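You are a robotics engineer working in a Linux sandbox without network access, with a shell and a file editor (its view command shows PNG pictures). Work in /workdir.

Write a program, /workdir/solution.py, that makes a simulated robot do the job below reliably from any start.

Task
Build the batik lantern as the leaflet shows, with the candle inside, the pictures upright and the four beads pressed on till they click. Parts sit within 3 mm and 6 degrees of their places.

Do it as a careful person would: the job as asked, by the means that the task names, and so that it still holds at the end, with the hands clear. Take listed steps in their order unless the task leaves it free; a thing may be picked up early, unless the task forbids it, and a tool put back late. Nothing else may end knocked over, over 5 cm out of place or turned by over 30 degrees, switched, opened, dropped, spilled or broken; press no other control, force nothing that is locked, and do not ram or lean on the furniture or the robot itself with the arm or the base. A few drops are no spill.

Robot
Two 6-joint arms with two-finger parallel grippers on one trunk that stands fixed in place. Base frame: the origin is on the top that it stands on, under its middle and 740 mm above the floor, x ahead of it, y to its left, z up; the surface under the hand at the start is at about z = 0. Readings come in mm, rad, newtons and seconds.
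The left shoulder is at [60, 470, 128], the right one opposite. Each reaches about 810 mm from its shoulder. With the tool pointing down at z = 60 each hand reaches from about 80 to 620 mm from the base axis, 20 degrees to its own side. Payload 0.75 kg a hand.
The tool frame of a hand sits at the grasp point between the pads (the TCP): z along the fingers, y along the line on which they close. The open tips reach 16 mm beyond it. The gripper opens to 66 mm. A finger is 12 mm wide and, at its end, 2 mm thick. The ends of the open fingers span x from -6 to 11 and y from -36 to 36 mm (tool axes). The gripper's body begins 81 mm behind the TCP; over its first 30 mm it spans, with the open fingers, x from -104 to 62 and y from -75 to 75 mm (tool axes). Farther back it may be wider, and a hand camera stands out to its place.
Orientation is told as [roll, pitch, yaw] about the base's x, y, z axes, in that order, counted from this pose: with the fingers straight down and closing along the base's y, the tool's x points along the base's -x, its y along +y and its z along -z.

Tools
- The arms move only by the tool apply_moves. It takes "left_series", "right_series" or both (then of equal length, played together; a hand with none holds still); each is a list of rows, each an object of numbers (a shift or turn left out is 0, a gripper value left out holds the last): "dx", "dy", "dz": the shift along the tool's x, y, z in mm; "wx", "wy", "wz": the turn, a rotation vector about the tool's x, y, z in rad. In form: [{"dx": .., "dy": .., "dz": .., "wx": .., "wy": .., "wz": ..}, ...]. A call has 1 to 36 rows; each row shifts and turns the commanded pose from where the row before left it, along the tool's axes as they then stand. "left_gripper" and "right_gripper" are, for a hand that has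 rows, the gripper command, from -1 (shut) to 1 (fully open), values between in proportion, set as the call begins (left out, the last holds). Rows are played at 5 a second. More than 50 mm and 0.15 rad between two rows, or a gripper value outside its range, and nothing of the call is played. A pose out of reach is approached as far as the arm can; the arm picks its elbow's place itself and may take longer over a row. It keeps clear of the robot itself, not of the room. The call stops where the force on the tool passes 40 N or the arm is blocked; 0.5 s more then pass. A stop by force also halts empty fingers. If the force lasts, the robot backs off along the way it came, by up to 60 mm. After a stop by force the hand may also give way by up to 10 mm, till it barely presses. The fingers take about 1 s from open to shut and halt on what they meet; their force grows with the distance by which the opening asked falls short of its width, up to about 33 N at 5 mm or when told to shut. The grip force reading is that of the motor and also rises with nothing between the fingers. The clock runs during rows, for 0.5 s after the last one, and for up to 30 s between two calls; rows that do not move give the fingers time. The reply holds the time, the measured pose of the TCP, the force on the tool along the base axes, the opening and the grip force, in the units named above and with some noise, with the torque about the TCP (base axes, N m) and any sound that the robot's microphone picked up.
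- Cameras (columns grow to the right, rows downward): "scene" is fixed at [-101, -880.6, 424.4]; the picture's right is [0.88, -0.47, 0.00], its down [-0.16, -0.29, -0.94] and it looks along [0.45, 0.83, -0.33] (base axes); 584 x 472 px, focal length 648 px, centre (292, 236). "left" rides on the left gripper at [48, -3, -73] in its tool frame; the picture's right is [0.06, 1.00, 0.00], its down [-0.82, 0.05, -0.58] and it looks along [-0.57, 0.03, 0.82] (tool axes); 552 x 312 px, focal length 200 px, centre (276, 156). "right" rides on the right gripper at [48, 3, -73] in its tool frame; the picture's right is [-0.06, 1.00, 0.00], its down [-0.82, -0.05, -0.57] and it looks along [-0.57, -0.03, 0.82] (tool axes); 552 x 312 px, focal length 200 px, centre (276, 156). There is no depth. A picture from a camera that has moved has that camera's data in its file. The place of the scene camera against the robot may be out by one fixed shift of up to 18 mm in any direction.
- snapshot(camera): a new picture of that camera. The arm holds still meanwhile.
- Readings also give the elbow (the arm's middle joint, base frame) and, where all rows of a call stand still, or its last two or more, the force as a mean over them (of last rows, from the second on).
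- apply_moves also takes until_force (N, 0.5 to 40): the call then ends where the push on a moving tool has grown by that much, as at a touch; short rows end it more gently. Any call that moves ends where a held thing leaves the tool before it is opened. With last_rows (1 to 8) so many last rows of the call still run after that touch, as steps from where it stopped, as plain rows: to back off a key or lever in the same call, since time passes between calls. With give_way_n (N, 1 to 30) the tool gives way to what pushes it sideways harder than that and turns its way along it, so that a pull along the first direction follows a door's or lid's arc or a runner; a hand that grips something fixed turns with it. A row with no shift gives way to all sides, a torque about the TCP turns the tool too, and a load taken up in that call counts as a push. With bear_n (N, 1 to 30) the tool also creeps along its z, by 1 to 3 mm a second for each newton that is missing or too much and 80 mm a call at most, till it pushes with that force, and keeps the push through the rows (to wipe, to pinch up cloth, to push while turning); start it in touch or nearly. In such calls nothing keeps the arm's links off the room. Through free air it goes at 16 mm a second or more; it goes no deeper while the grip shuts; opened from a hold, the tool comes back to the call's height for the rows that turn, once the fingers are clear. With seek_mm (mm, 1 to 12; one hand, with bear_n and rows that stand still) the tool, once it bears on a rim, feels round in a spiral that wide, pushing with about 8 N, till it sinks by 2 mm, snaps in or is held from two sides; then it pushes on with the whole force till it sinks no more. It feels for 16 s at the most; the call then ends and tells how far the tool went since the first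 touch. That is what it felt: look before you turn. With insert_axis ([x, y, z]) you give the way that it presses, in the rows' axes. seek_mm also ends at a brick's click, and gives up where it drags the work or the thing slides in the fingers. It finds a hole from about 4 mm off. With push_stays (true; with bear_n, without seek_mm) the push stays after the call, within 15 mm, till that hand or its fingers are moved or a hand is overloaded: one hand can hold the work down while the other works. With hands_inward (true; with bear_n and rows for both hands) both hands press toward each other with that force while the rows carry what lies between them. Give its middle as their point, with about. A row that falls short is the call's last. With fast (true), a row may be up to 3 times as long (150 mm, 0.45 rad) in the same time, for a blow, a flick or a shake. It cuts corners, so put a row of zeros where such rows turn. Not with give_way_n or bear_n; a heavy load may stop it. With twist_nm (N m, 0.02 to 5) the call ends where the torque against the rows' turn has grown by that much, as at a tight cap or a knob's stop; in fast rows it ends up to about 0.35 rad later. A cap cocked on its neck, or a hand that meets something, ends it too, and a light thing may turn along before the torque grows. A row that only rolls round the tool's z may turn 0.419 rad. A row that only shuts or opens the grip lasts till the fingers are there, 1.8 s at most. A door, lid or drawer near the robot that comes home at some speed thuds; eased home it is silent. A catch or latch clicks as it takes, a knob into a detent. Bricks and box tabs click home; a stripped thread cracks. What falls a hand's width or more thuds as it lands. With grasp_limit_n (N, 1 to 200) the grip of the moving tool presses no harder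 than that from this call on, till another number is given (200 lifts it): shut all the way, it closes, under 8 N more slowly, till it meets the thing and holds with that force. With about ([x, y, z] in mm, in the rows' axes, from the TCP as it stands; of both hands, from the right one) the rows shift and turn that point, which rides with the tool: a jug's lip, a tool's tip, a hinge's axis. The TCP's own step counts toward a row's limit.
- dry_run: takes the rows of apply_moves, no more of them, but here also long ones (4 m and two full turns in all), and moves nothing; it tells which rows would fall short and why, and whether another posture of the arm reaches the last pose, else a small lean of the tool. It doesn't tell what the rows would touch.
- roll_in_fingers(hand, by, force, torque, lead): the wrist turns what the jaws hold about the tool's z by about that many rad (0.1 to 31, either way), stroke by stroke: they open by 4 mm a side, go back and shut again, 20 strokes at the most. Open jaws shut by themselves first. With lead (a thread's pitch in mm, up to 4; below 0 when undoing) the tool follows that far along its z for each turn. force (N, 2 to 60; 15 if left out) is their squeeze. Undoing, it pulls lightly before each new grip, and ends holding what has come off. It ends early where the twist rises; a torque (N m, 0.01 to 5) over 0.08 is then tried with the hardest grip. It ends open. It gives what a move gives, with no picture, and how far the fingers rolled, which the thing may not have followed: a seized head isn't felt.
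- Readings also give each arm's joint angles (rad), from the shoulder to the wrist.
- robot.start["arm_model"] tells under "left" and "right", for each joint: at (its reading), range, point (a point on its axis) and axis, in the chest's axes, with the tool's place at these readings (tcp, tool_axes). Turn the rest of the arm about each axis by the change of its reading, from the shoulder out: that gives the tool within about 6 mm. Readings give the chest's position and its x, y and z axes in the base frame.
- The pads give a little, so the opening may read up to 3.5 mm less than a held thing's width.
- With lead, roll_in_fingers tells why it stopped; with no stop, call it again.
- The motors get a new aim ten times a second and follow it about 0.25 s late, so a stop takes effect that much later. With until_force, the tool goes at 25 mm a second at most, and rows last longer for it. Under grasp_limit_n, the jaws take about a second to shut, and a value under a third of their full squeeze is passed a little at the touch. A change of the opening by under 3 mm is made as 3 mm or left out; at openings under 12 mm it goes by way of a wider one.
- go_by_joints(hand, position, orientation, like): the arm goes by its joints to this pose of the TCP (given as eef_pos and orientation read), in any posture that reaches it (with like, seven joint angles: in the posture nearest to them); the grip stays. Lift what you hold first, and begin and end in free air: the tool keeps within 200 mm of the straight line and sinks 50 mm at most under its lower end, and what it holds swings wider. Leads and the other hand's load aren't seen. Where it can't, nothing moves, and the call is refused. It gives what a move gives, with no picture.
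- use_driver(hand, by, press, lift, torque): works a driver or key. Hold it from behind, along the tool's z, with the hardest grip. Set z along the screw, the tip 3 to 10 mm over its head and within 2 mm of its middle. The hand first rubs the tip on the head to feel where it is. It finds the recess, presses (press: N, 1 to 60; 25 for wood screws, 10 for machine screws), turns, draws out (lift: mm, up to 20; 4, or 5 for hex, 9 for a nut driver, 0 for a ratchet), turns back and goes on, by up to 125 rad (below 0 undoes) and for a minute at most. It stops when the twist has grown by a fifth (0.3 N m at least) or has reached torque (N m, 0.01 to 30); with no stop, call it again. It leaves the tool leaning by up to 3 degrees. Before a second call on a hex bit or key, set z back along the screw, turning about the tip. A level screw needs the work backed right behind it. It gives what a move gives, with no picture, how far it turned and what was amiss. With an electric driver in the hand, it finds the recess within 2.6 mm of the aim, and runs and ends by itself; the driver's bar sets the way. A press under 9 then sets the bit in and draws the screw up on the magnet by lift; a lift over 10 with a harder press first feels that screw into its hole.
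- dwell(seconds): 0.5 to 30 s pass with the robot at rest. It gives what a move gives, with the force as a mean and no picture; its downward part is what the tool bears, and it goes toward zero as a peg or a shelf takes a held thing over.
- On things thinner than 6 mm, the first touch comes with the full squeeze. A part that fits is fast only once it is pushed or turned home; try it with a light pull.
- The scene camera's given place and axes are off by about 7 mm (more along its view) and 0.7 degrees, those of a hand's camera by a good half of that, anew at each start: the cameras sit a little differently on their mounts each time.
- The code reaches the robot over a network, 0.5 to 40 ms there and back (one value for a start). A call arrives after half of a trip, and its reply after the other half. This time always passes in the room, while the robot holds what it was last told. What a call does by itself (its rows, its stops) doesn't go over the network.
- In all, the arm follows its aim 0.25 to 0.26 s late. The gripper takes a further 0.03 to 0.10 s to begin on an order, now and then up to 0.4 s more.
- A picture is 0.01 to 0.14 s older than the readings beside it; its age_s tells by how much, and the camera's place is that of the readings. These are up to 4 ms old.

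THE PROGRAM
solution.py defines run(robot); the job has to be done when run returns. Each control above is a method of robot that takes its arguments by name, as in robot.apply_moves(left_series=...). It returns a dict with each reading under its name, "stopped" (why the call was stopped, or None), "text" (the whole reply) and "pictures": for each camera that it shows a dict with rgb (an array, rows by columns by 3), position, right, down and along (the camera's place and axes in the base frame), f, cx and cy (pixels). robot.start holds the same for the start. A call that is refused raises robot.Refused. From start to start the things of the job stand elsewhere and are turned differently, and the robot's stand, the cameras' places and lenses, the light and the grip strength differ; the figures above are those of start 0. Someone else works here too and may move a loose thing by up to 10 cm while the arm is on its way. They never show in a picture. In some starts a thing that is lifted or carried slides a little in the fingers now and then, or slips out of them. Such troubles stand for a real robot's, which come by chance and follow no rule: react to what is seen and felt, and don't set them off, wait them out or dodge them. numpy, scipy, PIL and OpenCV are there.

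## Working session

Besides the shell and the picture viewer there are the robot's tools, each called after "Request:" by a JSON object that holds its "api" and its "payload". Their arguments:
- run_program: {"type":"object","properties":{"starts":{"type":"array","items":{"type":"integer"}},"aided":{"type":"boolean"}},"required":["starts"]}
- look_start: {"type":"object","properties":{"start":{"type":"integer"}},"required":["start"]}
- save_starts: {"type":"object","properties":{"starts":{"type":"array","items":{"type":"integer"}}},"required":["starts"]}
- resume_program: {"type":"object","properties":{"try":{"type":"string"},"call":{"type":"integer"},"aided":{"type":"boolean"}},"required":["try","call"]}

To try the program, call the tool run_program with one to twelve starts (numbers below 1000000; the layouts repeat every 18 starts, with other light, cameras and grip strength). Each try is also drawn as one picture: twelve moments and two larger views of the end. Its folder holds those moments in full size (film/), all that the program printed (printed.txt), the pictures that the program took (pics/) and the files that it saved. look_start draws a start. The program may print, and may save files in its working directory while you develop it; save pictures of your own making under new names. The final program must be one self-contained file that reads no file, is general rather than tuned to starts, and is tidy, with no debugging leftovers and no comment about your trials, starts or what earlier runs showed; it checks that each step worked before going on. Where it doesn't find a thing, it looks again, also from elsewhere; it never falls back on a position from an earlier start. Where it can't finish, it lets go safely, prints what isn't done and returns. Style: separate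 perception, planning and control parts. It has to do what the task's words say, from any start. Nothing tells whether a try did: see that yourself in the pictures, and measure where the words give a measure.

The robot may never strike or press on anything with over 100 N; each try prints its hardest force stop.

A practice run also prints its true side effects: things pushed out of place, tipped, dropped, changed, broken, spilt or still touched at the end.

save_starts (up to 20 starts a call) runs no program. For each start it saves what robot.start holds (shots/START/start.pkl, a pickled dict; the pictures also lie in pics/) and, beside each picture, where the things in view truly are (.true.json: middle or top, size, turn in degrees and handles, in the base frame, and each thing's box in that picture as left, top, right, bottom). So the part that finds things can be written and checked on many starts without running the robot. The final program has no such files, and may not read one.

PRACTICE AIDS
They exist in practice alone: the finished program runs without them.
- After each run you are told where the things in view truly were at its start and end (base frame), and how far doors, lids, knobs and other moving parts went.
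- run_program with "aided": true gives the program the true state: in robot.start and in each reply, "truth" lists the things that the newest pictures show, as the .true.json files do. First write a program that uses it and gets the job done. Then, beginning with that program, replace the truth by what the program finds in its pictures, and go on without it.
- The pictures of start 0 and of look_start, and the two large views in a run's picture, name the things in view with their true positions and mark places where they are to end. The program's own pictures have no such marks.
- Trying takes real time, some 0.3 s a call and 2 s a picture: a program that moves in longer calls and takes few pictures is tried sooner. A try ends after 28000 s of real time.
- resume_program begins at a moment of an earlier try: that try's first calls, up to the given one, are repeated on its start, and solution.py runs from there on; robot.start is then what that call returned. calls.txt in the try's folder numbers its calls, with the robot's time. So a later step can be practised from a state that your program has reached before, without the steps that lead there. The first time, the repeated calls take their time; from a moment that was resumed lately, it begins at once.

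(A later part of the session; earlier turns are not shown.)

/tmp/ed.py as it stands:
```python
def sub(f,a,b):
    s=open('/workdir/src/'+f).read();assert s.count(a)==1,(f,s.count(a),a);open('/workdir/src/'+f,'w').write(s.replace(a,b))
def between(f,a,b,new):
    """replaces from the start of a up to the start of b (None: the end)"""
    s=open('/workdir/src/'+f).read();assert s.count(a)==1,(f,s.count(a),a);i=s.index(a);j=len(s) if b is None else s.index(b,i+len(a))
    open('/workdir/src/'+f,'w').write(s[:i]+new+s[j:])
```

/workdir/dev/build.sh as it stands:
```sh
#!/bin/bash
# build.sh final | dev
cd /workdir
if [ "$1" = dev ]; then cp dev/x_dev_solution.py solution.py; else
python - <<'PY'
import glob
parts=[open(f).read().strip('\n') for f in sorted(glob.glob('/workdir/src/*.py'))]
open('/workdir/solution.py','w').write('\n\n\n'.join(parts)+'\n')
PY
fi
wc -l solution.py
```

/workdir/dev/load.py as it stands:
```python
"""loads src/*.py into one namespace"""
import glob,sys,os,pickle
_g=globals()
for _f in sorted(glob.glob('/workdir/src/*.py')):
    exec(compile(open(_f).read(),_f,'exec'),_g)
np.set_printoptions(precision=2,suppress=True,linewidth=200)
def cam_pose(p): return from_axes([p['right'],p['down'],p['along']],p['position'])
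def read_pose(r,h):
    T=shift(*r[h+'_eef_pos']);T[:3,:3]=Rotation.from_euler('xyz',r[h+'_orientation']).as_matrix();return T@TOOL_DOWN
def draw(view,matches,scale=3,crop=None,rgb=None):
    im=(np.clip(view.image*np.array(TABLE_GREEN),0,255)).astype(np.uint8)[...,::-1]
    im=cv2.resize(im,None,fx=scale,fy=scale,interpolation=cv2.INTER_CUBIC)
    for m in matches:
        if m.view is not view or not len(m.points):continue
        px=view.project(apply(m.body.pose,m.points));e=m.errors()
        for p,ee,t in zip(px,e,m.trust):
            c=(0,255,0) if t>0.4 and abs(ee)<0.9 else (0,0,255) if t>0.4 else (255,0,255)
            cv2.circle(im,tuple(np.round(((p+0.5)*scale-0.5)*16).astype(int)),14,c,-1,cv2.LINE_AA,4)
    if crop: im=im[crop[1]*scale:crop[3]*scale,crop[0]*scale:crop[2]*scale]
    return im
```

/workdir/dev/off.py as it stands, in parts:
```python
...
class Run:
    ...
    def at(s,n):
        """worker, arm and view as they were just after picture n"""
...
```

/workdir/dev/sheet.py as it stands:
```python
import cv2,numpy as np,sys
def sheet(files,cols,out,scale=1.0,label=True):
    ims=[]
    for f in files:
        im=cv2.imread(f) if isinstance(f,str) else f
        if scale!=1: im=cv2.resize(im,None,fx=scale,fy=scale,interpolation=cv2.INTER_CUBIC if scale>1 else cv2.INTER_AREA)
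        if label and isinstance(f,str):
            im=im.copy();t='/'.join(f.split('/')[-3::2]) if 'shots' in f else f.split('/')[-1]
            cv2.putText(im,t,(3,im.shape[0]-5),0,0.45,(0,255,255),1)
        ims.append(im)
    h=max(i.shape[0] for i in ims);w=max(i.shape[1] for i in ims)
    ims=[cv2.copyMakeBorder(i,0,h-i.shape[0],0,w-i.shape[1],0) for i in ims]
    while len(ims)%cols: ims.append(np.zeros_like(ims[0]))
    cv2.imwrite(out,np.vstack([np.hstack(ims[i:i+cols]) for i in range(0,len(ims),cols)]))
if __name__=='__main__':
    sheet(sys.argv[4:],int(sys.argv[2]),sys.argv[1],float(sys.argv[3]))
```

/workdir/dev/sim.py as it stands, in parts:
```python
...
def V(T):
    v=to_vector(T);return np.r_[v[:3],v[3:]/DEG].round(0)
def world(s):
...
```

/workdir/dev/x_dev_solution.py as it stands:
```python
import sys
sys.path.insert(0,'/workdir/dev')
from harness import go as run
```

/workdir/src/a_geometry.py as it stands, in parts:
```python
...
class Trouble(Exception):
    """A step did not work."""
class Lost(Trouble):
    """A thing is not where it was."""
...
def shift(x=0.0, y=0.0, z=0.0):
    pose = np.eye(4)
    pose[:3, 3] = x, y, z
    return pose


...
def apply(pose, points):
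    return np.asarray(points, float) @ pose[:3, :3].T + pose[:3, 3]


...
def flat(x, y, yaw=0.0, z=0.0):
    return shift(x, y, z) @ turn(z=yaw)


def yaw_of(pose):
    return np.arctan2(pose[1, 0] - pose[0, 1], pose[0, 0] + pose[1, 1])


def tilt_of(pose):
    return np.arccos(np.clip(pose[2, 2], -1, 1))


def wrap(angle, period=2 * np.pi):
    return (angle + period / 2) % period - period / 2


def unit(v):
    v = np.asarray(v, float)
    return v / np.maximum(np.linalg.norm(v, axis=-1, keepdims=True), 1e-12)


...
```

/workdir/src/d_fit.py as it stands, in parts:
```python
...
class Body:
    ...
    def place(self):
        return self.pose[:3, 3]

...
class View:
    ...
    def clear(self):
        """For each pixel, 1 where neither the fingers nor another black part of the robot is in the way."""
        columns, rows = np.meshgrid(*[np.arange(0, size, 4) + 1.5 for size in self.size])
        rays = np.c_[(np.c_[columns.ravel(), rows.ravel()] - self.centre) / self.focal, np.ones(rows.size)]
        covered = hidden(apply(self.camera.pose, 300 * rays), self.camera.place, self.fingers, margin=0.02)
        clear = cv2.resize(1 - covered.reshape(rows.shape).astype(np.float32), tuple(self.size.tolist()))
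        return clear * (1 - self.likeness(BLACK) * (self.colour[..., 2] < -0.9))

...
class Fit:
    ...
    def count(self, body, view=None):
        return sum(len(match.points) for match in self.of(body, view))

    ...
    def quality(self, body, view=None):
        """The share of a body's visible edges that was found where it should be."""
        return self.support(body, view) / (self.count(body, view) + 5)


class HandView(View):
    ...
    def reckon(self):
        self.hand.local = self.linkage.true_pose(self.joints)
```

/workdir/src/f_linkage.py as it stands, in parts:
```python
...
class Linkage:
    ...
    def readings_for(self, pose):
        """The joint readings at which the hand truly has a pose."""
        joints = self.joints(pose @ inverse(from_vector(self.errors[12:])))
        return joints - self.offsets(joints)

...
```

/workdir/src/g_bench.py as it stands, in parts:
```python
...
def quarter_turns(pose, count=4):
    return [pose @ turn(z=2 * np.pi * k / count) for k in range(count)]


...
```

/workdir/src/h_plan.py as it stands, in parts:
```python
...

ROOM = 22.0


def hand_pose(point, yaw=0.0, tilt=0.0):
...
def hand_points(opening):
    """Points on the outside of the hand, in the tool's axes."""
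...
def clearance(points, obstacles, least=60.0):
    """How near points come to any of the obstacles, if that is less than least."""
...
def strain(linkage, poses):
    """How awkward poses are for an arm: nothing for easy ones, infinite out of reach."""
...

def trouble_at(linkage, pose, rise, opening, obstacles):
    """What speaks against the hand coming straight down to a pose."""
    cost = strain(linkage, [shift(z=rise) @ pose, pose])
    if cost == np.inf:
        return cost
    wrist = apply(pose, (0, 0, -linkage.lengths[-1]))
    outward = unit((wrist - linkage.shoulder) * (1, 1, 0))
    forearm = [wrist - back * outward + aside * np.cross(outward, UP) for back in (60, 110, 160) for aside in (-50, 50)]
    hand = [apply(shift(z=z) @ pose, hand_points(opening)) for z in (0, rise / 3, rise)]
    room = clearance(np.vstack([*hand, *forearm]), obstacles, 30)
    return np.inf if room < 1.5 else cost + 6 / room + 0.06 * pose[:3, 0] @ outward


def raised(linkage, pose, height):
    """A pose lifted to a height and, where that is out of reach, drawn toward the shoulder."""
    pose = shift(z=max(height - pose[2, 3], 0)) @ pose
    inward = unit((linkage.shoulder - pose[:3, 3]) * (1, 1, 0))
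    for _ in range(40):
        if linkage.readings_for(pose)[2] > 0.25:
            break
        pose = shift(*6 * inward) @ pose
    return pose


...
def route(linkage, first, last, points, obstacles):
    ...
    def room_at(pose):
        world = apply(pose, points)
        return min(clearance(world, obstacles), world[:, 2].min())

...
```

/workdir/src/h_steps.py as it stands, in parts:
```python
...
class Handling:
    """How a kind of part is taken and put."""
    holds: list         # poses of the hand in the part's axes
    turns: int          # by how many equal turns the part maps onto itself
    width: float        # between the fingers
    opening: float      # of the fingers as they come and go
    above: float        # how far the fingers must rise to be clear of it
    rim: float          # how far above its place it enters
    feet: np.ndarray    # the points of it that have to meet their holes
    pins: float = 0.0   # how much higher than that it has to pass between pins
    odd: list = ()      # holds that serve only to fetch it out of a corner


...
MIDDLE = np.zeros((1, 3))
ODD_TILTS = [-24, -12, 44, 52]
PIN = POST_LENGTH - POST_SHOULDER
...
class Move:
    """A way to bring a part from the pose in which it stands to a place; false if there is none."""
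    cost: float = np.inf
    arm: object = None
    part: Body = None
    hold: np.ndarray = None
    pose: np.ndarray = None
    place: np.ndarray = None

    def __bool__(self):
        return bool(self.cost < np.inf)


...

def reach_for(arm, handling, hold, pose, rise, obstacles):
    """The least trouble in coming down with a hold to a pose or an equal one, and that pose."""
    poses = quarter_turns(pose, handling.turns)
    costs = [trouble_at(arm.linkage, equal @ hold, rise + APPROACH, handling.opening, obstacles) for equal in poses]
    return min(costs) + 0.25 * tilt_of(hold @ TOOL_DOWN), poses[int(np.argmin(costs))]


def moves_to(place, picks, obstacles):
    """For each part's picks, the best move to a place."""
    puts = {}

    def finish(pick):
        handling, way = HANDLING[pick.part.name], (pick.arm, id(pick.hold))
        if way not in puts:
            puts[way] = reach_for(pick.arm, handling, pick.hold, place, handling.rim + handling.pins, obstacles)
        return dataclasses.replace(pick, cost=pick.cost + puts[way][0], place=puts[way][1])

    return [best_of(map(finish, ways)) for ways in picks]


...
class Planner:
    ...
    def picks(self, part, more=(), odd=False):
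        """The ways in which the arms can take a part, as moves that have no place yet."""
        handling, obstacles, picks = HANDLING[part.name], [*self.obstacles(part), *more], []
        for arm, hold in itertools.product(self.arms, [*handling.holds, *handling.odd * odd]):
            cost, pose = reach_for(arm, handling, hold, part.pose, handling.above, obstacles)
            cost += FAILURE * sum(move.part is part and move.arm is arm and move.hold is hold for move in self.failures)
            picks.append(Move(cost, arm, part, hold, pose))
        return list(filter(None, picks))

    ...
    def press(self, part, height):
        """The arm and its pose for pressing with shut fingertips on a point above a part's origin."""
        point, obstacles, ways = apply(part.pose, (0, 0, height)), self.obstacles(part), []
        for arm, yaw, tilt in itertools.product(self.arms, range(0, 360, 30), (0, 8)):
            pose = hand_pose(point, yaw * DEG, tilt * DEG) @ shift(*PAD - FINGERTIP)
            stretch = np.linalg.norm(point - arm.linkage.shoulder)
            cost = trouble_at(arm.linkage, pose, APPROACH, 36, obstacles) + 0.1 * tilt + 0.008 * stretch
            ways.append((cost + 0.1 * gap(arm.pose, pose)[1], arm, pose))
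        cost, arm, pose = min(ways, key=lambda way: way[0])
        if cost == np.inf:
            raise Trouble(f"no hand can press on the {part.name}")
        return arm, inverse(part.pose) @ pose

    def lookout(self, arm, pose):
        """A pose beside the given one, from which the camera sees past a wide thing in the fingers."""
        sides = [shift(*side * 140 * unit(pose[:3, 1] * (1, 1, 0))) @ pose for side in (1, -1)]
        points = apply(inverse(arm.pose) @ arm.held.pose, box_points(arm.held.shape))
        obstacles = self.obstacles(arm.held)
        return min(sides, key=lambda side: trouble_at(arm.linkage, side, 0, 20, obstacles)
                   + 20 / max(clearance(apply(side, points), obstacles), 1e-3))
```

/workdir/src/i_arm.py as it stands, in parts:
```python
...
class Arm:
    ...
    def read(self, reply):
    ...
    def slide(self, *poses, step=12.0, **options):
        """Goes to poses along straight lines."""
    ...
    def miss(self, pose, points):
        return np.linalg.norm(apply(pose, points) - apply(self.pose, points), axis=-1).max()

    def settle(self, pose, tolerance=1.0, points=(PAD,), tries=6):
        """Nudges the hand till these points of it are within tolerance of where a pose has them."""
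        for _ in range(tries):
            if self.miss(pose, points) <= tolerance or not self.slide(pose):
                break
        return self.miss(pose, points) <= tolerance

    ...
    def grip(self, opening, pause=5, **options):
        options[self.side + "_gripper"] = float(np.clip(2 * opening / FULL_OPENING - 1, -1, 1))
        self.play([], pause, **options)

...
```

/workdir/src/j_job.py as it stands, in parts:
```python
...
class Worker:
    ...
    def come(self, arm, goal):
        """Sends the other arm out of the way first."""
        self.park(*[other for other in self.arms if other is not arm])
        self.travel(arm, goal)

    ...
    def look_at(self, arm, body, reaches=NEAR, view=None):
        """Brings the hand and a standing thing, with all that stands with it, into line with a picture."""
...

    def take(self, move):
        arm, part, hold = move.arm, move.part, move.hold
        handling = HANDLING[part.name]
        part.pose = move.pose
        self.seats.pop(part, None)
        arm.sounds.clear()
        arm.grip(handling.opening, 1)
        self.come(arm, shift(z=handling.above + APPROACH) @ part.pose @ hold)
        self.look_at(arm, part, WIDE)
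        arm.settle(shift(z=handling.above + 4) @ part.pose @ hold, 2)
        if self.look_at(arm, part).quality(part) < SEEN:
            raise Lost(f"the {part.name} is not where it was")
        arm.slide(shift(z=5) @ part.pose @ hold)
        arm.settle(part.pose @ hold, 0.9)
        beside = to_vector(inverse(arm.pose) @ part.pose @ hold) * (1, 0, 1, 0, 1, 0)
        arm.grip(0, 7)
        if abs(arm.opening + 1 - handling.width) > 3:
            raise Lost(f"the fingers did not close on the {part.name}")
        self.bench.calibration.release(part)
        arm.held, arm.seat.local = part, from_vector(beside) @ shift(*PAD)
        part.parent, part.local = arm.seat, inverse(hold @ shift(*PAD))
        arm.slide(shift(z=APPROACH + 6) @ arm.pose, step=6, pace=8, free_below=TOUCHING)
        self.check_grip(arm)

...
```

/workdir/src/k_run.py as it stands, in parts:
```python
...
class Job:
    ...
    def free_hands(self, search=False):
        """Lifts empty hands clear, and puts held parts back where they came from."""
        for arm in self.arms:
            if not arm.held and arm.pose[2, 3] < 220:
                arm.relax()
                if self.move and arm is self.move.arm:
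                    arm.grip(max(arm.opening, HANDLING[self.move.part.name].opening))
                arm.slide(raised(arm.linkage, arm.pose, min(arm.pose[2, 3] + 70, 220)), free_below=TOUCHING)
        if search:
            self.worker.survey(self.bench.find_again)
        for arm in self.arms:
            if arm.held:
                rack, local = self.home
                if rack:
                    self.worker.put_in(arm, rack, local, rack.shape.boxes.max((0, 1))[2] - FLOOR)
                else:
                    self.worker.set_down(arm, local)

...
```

```bash
cd /workdir/dev; export OMP_NUM_THREADS=1; cat sim.py; cat > t30.py <<'E'
from off import *
def room(p,op,R=113):
    q=apply(p,hand_points(op));return np.maximum(np.hypot(q[:,0]-60,q[:,1]-470)-R,np.maximum(22-q[:,2],q[:,2]-82)).min().round(1)
r=Run('031_start17')
for n in (93,96,148,151):
    W,a,v=r.at(n);print(n,'cmd',V(a.command),'read',V(a.reading),'true',V(a.pose),a.bias*1000)
for run,ns in (('031_start17',(97,98,152,207)),('031_start14',(50,55,60,65))):
    r=Run(run)
    for n in ns:
        x=r.L[n][2];print(n,room(read_pose(x,'left'),round(x['left_opening'])))
from sim import world
for s in range(18):
    arms,B=world(s)
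    print(s,[(b.name,round(d)) for b in B.things if b.parent is None for d in [np.hypot(b.place[0]-60,abs(b.place[1])-470)] if d<230])
E
python t30.py
```

```text
"""offline: layouts from truth"""
from load import *
import json,time
NM={'lantern base':'base','lantern roof':'roof','grooved post':'post','corner bead':'bead','battery candle':'candle'}
def V(T):
    v=to_vector(T);return np.r_[v[:3],v[3:]/DEG].round(0)
def world(s):
    T={}
    for c in ['scene','left','right']:
        for t in json.load(open(f'/workdir/shots/{s}/pics/000_{c}.true.json'))['things']:T[(t['name'],tuple(t['centre']))]=t
    class R:start=pickle.load(open(f'/workdir/shots/{s}/start.pkl','rb'))
    arms=[Arm(R,h) for h in('left','right')];B=Bench([a.linkage for a in arms])
    P=lambda t:flat(*t['centre'][:2],t['yaw']*DEG,t['foot_top_z'][0])
    for t in T.values():
        k=NM.get(t['name'],t['name'])
        if k in SHAPES and 'rack' not in k:B.add(k,P(t))
    po=B.all('post');d=max((a.place-b.place for a in po for b in po),key=np.linalg.norm)
    r=B.add('post rack',flat(*np.mean([p.place for p in po],0)[:2],np.arctan2(d[1],d[0])))
    for p in po:p.attach(r)
    pa=B.all('flower pane','fish pane');r=B.add('pane rack',flat(*np.mean([p.place for p in pa],0)[:2],yaw_of(pa[0].pose)))
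    for p in pa:p.attach(r)
    xs=max(max(t['centre'][0]+(70 if 'lantern' in t['name'] else 20) for t in T.values() if abs(t['centre'][1])<260 and t['name']!='leaflet')+5,500)
    B.fixtures.append(Body("leaflet", box_shape((0, -215, 0), (100, 215, 285)), flat(xs,0) @ turn(y=LEAFLET_LEAN)))
    for k,n in(('candle',1),('bead',4)):  # fill up what the start pictures miss
        rng=np.random.default_rng(s)
        while len(B.all(k))<n:
            p=flat(rng.uniform(30,450),rng.uniform(-100,400))
            if clearance(apply(p,box_points(SHAPES[k])),B.things+B.fixtures)>25:B.add(k,p)
    return arms,B
93 cmd [217.3, 415.1, 95.2, 123.9, 124.9, 1.2] read [219.2, 415.4, 96.8, 123.7, 125.0, 0.6] true [214.2, 419.9, 97.4, 126.4, 125.5, -0.5] [-17.29   5.31   1.68  11.3   -1.53 -18.58]
96 cmd [220.1, 414.8, 75.0, 125.3, 125.5, 2.7] read [219.1, 416.5, 71.5, 125.4, 125.7, 1.4] true [214.0, 421.1, 70.8, 128.1, 126.2, 0.4] [-22.25   2.68  -1.68  12.9    4.4  -27.15]
148 cmd [220.3, 418.3, 95.0, 147.1, 99.0, 3.0] read [217.3, 415.8, 91.2, 147.3, 100.0, 2.1] true [212.4, 420.4, 92.0, -149.5, -99.7, -0.4] [ 22.03   1.09 -14.51  -2.15   6.08  24.71]
151 cmd [224.9, 418.1, 75.2, 146.0, 100.3, 1.8] read [218.0, 419.1, 70.8, 146.6, 100.6, 1.3] true [212.8, 423.4, 69.8, -149.2, -100.4, 0.3] [ 14.15  -0.53 -15.24  -2.36   3.36  14.89]
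97 4.6
98 4.4
152 4.9
207 3.9
50 -2.1
55 -3.7
60 5.0
65 -3.6
0 [('bead', 142)]
1 []
2 []
3 [('candle', 207), ('bead', 152)]
4 []
5 [('bead', 190), ('bead', 182)]
6 [('bead', 208)]
7 [('candle', 196), ('roof', 221)]
8 [('roof', 188), ('bead', 208), ('bead', 204)]
9 [('roof', 226)]
10 [('candle', 220), ('bead', 217)]
11 [('bead', 140)]
12 [('bead', 226)]
13 [('roof', 193), ('bead', 227)]
14 []
15 [('bead', 182)]
16 []
17 [('candle', 164), ('bead', 212)]
```

```bash
cd /workdir/dev; cat ed.py; python - <<'E'
from ed import *
sub('h_plan','ROOM = 22.0\n','ROOM = 22.0\nGUARD = (113.0, 22.0, 82.0)    # radius, bottom and top of the drum round its foot that an arm keeps out of\n')
between('h_plan','def trouble_at(','def raised(','''def guard_room(linkage, pose, points):
    """How far points of the hand are from the arm's guard, as its motors reckon."""
    radius, bottom, top = GUARD
    x, y, z = (apply(linkage.pose(linkage.readings_for(pose)), points) - linkage.shoulder * (1, 1, 0)).T
    return np.max([np.hypot(x, y) - radius, bottom - z, z - top], axis=0).min()


def trouble_at(linkage, pose, rise, opening, obstacles):
    """What speaks against the hand coming to a pose in a straight line; rise leads to where that begins."""
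    poses = [shift(*share * rise) @ pose for share in (0, 1 / 3, 1)]
    cost = strain(linkage, poses[::2])
    if cost == np.inf:
        return cost
    wrist = apply(pose, (0, 0, -linkage.lengths[-1]))
    outward = unit((wrist - linkage.shoulder) * (1, 1, 0))
    forearm = [wrist - back * outward + aside * np.cross(outward, UP) for back in (60, 110, 160) for aside in (-50, 50)]
    points = hand_points(opening)
    room = clearance(np.vstack([*[apply(step, points) for step in poses], *forearm]), obstacles, 30)
    near_foot = np.linalg.norm(pose[:2, 3] - linkage.shoulder[:2]) < 270
    guard = min(guard_room(linkage, step, points) for step in poses) if near_foot else np.inf
    if room < 1.5 or guard < -4:
        return np.inf
    return cost + 6 / room + 0.25 * max(14 - guard, 0) + 0.06 * pose[:3, 0] @ outward


''')
sub('h_plan','return min(clearance(world, obstacles), world[:, 2].min())','return min(clearance(world, obstacles), world[:, 2].min(), guard_room(linkage, pose, points) + 6)')
sub('h_steps','odd: list = ()      # holds that serve only to fetch it out of a corner','odd: list = ()      # holds that serve only to draw it out of a corner, along the fingers')
sub('h_steps','ODD_TILTS = [-24, -12, 44, 52]','ODD_TILTS = [-36, -26, -14, 40, 50]')
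sub('h_steps','''    place: np.ndarray = None

''','''    place: np.ndarray = None
    slanted: bool = False

''')
between('h_steps','def reach_for(','def moves_to(','''def rise_from(pose, height, slanted=False):
    """The shift that raises a hand by a height, straight up or back along its fingers."""
    return height * (pose[:3, 2] / pose[2, 2] if slanted else UP)


def reach_for(arm, handling, hold, pose, height, obstacles, slanted=False):
    """The least trouble in coming down with a hold to a pose or an equal one, and that pose."""
    poses = quarter_turns(pose, handling.turns)
    costs = [trouble_at(arm.linkage, hand, rise_from(hand, height + APPROACH, slanted), handling.opening, obstacles)
             for hand in poses @ hold]
    return min(costs) + 0.25 * tilt_of(hold @ TOOL_DOWN), poses[int(np.argmin(costs))]


''')
between('h_steps','        for arm, hold in itertools.product(self.arms, [*handling.holds','        return list(filter(None, picks))','''        ways = [(hold, False) for hold in handling.holds] + [(hold, True) for hold in handling.odd if odd]
        for arm, (hold, slanted) in itertools.product(self.arms, ways):
            x, y, _ = part.place - arm.linkage.shoulder
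            pose = flat(*part.place[:2], np.arctan2(y, x)) if part.name in ROUND else part.pose
            cost, pose = reach_for(arm, handling, hold, pose, handling.above, obstacles, slanted)
            cost += FAILURE * sum(move.part is part and move.arm is arm and move.hold is hold for move in self.failures)
            picks.append(Move(cost, arm, part, hold, pose, slanted=slanted))
''')
sub('h_steps','trouble_at(arm.linkage, pose, APPROACH, 36, obstacles)','trouble_at(arm.linkage, pose, APPROACH * UP, 36, obstacles)')
sub('h_steps','trouble_at(arm.linkage, side, 0, 20, obstacles)','trouble_at(arm.linkage, side, 0 * UP, 20, obstacles)')
between('j_job','    def take(self, move):','        beside = to_vector','''    def take(self, move):
        arm, part, hold = move.arm, move.part, move.hold
        handling = HANDLING[part.name]

        def over(height):
            return shift(*rise_from(part.pose @ hold, height, move.slanted)) @ part.pose @ hold

        part.pose = move.pose
        self.seats.pop(part, None)
        arm.sounds.clear()
        arm.grip(handling.opening, 1)
        self.come(arm, over(handling.above + APPROACH))
        self.look_at(arm, part, WIDE)
        arm.settle(over(handling.above + 4), 2)
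        if self.look_at(arm, part).quality(part) < SEEN:
            raise Lost(f"the {part.name} is not where it was")
        arm.slide(over(5))
        arm.settle(over(0), 0.9)
        if arm.miss(over(0), [PAD]) > 4:
            raise Trouble(f"the {arm.side} hand did not get down to the {part.name}")
''')
sub('j_job','arm.slide(shift(z=APPROACH + 6) @ arm.pose, step=6, pace=8, free_below=TOUCHING)','arm.slide(shift(*rise_from(arm.pose, APPROACH + 6, move.slanted)) @ arm.pose,\n                  step=6, pace=8, free_below=TOUCHING)')
sub('k_run','''                if self.move and arm is self.move.arm:
                    arm.grip(max(arm.opening, HANDLING[self.move.part.name].opening))
                arm.slide(raised(arm.linkage, arm.pose, min(arm.pose[2, 3] + 70, 220)), free_below=TOUCHING)
''','''                if self.move and arm is self.move.arm:
                    arm.grip(max(arm.opening, HANDLING[self.move.part.name].opening))
                    arm.slide(shift(*rise_from(arm.pose, 15, self.move.slanted)) @ arm.pose, free_below=TOUCHING)
                arm.slide(raised(arm.linkage, arm.pose, min(arm.pose[2, 3] + 70, 220)), free_below=TOUCHING)
''')
E
cat t26.py; grep -n "trouble_at\|reach_for" ../src/*.py
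```

```text
def sub(f,a,b):
    s=open('/workdir/src/'+f).read();assert s.count(a)==1,(f,s.count(a),a);open('/workdir/src/'+f,'w').write(s.replace(a,b))
def between(f,a,b,new):
    """replaces from the start of a up to the start of b (None: the end)"""
    s=open('/workdir/src/'+f).read();assert s.count(a)==1,(f,s.count(a),a);i=s.index(a);j=len(s) if b is None else s.index(b,i+len(a))
    open('/workdir/src/'+f,'w').write(s[:i]+new+s[j:])
# map of pick costs for a bead round the lantern
from sim import *
arms,B=world(8);P=Planner(arms,B)
B.things=[t for t in B.things if 'rack' in t.name]
S=flat(215,-35,float(sys.argv[1])*DEG);base=B.add('base',S)
for k,pl in STEPS.items():
    if k!='bead':
        for p in pl:B.add(k,p,base)
bead=B.add('bead',flat(0,0))
H=HANDLING['bead'];H.holds=holds([(0,0,11.5)],[0],[0,12,24,34,44,52])
for x in range(330,40,-20):
    row=''
    for y in range(100,-171,-20):
        bead.local=flat(x,y)
        if clearance(apply(bead.pose,box_points(bead.shape)),P.obstacles(bead))<10:row+='     #   ';continue
        w=P.picks(bead)
        if not w:row+='    XX   ';continue
        c=np.min([c for c,_ in w.values()],0);row+=' %3.1f/%3.1f '%(min(c[:4].min(),9.9),min(c.min(),9.9))
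    print('%3d'%x,row,flush=True)
../src/h_plan.py:62:def trouble_at(linkage, pose, rise, opening, obstacles):
../src/h_steps.py:78:def reach_for(arm, handling, hold, pose, rise, obstacles):
../src/h_steps.py:81:    costs = [trouble_at(arm.linkage, equal @ hold, rise + APPROACH, handling.opening, obstacles) for equal in poses]
../src/h_steps.py:92:            puts[way] = reach_for(pick.arm, handling, pick.hold, place, handling.rim + handling.pins, obstacles)
../src/h_steps.py:117:            cost, pose = reach_for(arm, handling, hold, part.pose, handling.above, obstacles)
../src/h_steps.py:183:            cost = trouble_at(arm.linkage, pose, APPROACH, 36, obstacles) + 0.1 * tilt + 0.008 * stretch
../src/h_steps.py:195:        return min(sides, key=lambda side: trouble_at(arm.linkage, side, 0, 20, obstacles)Traceback (most recent call last):
  File "<stdin>", line 2, in <module>
  File "/workdir/dev/ed.py", line 2, in sub
    s=open('/workdir/src/'+f).read();assert s.count(a)==1,(f,s.count(a),a);open('/workdir/src/'+f,'w').write(s.replace(a,b))
      ~~~~^^^^^^^^^^^^^^^^^^^
FileNotFoundError: [Errno 2] No such file or directory: '/workdir/src/h_plan'
```

```bash
cd /workdir/dev; cat > ed.py <<'E'
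def path(f):return '/workdir/src/'+f+('' if f.endswith('.py') else '.py')
def sub(f,a,b):
    s=open(path(f)).read();assert s.count(a)==1,(f,s.count(a),a);open(path(f),'w').write(s.replace(a,b))
def between(f,a,b,new):
    """replaces from the start of a up to the start of b (None: the end)"""
    s=open(path(f)).read();assert s.count(a)==1,(f,s.count(a),a);i=s.index(a);j=len(s) if b is None else s.index(b,i+len(a))
    open(path(f),'w').write(s[:i]+new+s[j:])
E
cp -r ../src ../src_029; cat > e1.py <<'E'
from ed import *
sub('h_plan','ROOM = 22.0\n','ROOM = 22.0\nGUARD = (113.0, 22.0, 82.0)    # radius, bottom and top of the drum round its foot that an arm keeps out of\n')
between('h_plan','def trouble_at(','def raised(','''def guard_room(linkage, pose, points):
    """How far points of the hand are from the arm's guard, as its motors reckon."""
    if np.linalg.norm(pose[:2, 3] - linkage.shoulder[:2]) > 280:
        return np.inf
    radius, bottom, top = GUARD
    x, y, z = (apply(linkage.pose(linkage.readings_for(pose)), points) - linkage.shoulder * (1, 1, 0)).T
    return np.max([np.hypot(x, y) - radius, bottom - z, z - top], axis=0).min()


def trouble_at(linkage, pose, rise, opening, obstacles):
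    """What speaks against the hand coming to a pose in a straight line; rise leads to where that begins."""
    steps = [shift(*share * rise) @ pose for share in (0, 1 / 3, 1)]
    cost = strain(linkage, steps[::2])
    if cost == np.inf:
        return cost
    wrist = apply(pose, (0, 0, -linkage.lengths[-1]))
    outward = unit((wrist - linkage.shoulder) * (1, 1, 0))
    forearm = [wrist - back * outward + aside * np.cross(outward, UP) for back in (60, 110, 160) for aside in (-50, 50)]
    points = hand_points(opening)
    room = clearance(np.vstack([*[apply(step, points) for step in steps], *forearm]), obstacles, 30)
    guard = min(guard_room(linkage, step, points) for step in steps)
    if room < 1.5 or guard < -4:
        return np.inf
    return cost + 6 / room + 0.25 * max(14 - guard, 0) + 0.06 * pose[:3, 0] @ outward


''')
sub('h_plan','return min(clearance(world, obstacles), world[:, 2].min())','return min(clearance(world, obstacles), world[:, 2].min(), guard_room(linkage, pose, points) + 6)')
sub('h_steps','odd: list = ()      # holds that serve only to fetch it out of a corner','odd: list = ()      # holds that serve only to draw it out of a corner, along the fingers')
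sub('h_steps','ODD_TILTS = [-24, -12, 44, 52]','ODD_TILTS = [-36, -26, -14, 40, 50]')
sub('h_steps','''    place: np.ndarray = None

''','''    place: np.ndarray = None
    slanted: bool = False

''')
between('h_steps','def reach_for(','def moves_to(','''def rise_from(pose, height, slanted=False):
    """The shift that raises a hand by a height, straight up or back along its fingers."""
    return height * (pose[:3, 2] / pose[2, 2] if slanted else UP)


def reach_for(arm, handling, hold, pose, height, obstacles, slanted=False):
    """The least trouble in coming down with a hold to a pose or an equal one, and that pose."""
    poses = np.array(quarter_turns(pose, handling.turns))
    costs = [trouble_at(arm.linkage, hand, rise_from(hand, height + APPROACH, slanted), handling.opening, obstacles)
             for hand in poses @ hold]
    return min(costs) + 0.25 * tilt_of(hold @ TOOL_DOWN), poses[int(np.argmin(costs))]


''')
between('h_steps','        for arm, hold in itertools.product(self.arms, [*handling.holds','        return list(filter(None, picks))','''        ways = [(hold, False) for hold in handling.holds] + [(hold, True) for hold in handling.odd if odd]
        for arm, (hold, slanted) in itertools.product(self.arms, ways):
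            x, y, _ = part.place - arm.linkage.shoulder
            pose = flat(*part.place[:2], np.arctan2(y, x)) if part.name in ROUND else part.pose
            cost, pose = reach_for(arm, handling, hold, pose, handling.above, obstacles, slanted)
            cost += FAILURE * sum(move.part is part and move.arm is arm and move.hold is hold for move in self.failures)
            picks.append(Move(cost, arm, part, hold, pose, slanted=slanted))
''')
sub('h_steps','trouble_at(arm.linkage, pose, APPROACH, 36, obstacles)','trouble_at(arm.linkage, pose, APPROACH * UP, 36, obstacles)')
sub('h_steps','trouble_at(arm.linkage, side, 0, 20, obstacles)','trouble_at(arm.linkage, side, 0 * UP, 20, obstacles)')
between('j_job','    def take(self, move):','        beside = to_vector','''    def take(self, move):
        arm, part, hold = move.arm, move.part, move.hold
        handling = HANDLING[part.name]

        def over(height):
            return shift(*rise_from(part.pose @ hold, height, move.slanted)) @ part.pose @ hold

        part.pose = move.pose
        self.seats.pop(part, None)
        arm.sounds.clear()
        arm.grip(handling.opening, 1)
        self.come(arm, over(handling.above + APPROACH))
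        self.look_at(arm, part, WIDE)
        arm.settle(over(handling.above + 4), 2)
        if self.look_at(arm, part).quality(part) < SEEN:
            raise Lost(f"the {part.name} is not where it was")
        arm.slide(over(5))
        arm.settle(over(0), 0.9)
        if arm.miss(over(0), [PAD]) > 4:
            raise Trouble(f"the {arm.side} hand did not get down to the {part.name}")
''')
sub('j_job','arm.slide(shift(z=APPROACH + 6) @ arm.pose, step=6, pace=8, free_below=TOUCHING)','lift = rise_from(arm.pose, APPROACH + 6, move.slanted)\n        arm.slide(shift(*lift) @ arm.pose, step=6, pace=8, free_below=TOUCHING)')
sub('k_run','''                    arm.grip(max(arm.opening, HANDLING[self.move.part.name].opening))
''','''                    arm.grip(max(arm.opening, HANDLING[self.move.part.name].opening))
                    arm.slide(shift(*rise_from(arm.pose, 20, self.move.slanted)) @ arm.pose, free_below=TOUCHING)
''')
E
python e1.py; export OMP_NUM_THREADS=1; cat > t31.py <<'E'
from off import *
for run,n,kind,near in(('031_start14',46,'bead',(85,351)),('031_start17',90,'candle',(212,426))):
    W,a,v=Run(run).at(n+4 if kind=='bead' and 0 else n)
    if kind=='bead':
        r=Run(run);print(sorted(r.S)[-5:]);
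        part=W.bench.add('bead',flat(*near))
    else:part=W.bench.one(kind)
    for m in sorted(W.planner.picks(part,odd=True),key=lambda m:m.cost)[:8]:
        h=m.pose@m.hold;print(kind,m.arm.side,'%.2f'%m.cost,m.slanted,'tilt',round(np.arcsin(-(m.hold@TOOL_DOWN)[0,2])/DEG),'rel',round(wrap(yaw_of(m.pose)-np.arctan2(near[1]-470,near[0]-60))/DEG),'guard',guard_room(m.arm.linkage,h,hand_points(HANDLING[kind].opening)))
E
python t31.py
```

```text
[38, 40, 42, 44, 46]
bead left 2.90 True tilt -26 rel 0 guard 5.984510797309355
bead left 2.93 True tilt -36 rel 0 guard 6.1508352005677835
bead left 4.67 True tilt -14 rel 0 guard -1.5122648743868297
candle left 1.49 True tilt -26 rel -45 guard 15.845743937685853
candle left 1.81 False tilt 34 rel 135 guard 24.740237822228266
candle left 1.99 True tilt 50 rel 113 guard 13.862818523724115
candle left 2.30 False tilt 24 rel -157 guard 33.81334715143245
candle left 2.60 True tilt -14 rel -45 guard 5.182125163990321
candle left 2.87 True tilt 40 rel 135 guard 26.24568460417626
candle left 2.95 True tilt -36 rel -67 guard 3.964074380553569
candle left 2.97 False tilt 0 rel 23 guard 4.447872553349583
```

```bash
cd /workdir/dev; export OMP_NUM_THREADS=1 OPENBLAS_NUM_THREADS=1; (timeout 560 python t27.py 0 0 3 5 7 8 17 > /tmp/a.txt 2>&1 &) ; timeout 560 python t27.py 0 11 13 14 15 10 6; sleep 5; cat /tmp/a.txt; ./build.sh dev
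```

```text
11 61s [175. -35.  30.] 18 caL 2.8 t34
13 41s [175. -35. -60.] 15 
14 40s [185. -22. -60.] 15 caL 2.1 t24
15 41s [200. -22. -60.] 17 beL 1.7 t34
10 43s [185. -22. -60.] 15 
6 46s [185. -22. -60.] 16 beR 1.7 t34
0 52s [185. -22. -60.] 18 beL 1.7 t34
3 45s [175. -48. -45.] 15 beL 2.5 t0
5 27s [175. -22. -45.] 16 caR 1.8 t0
7 51s [185. -22. -60.] 18 beL 3.4 t34>[450. 200.]
8 46s [185. -22. -60.] 16 
17 41s [175. -35.  15.] 16 caL 2.8 t0
3 solution.py
```

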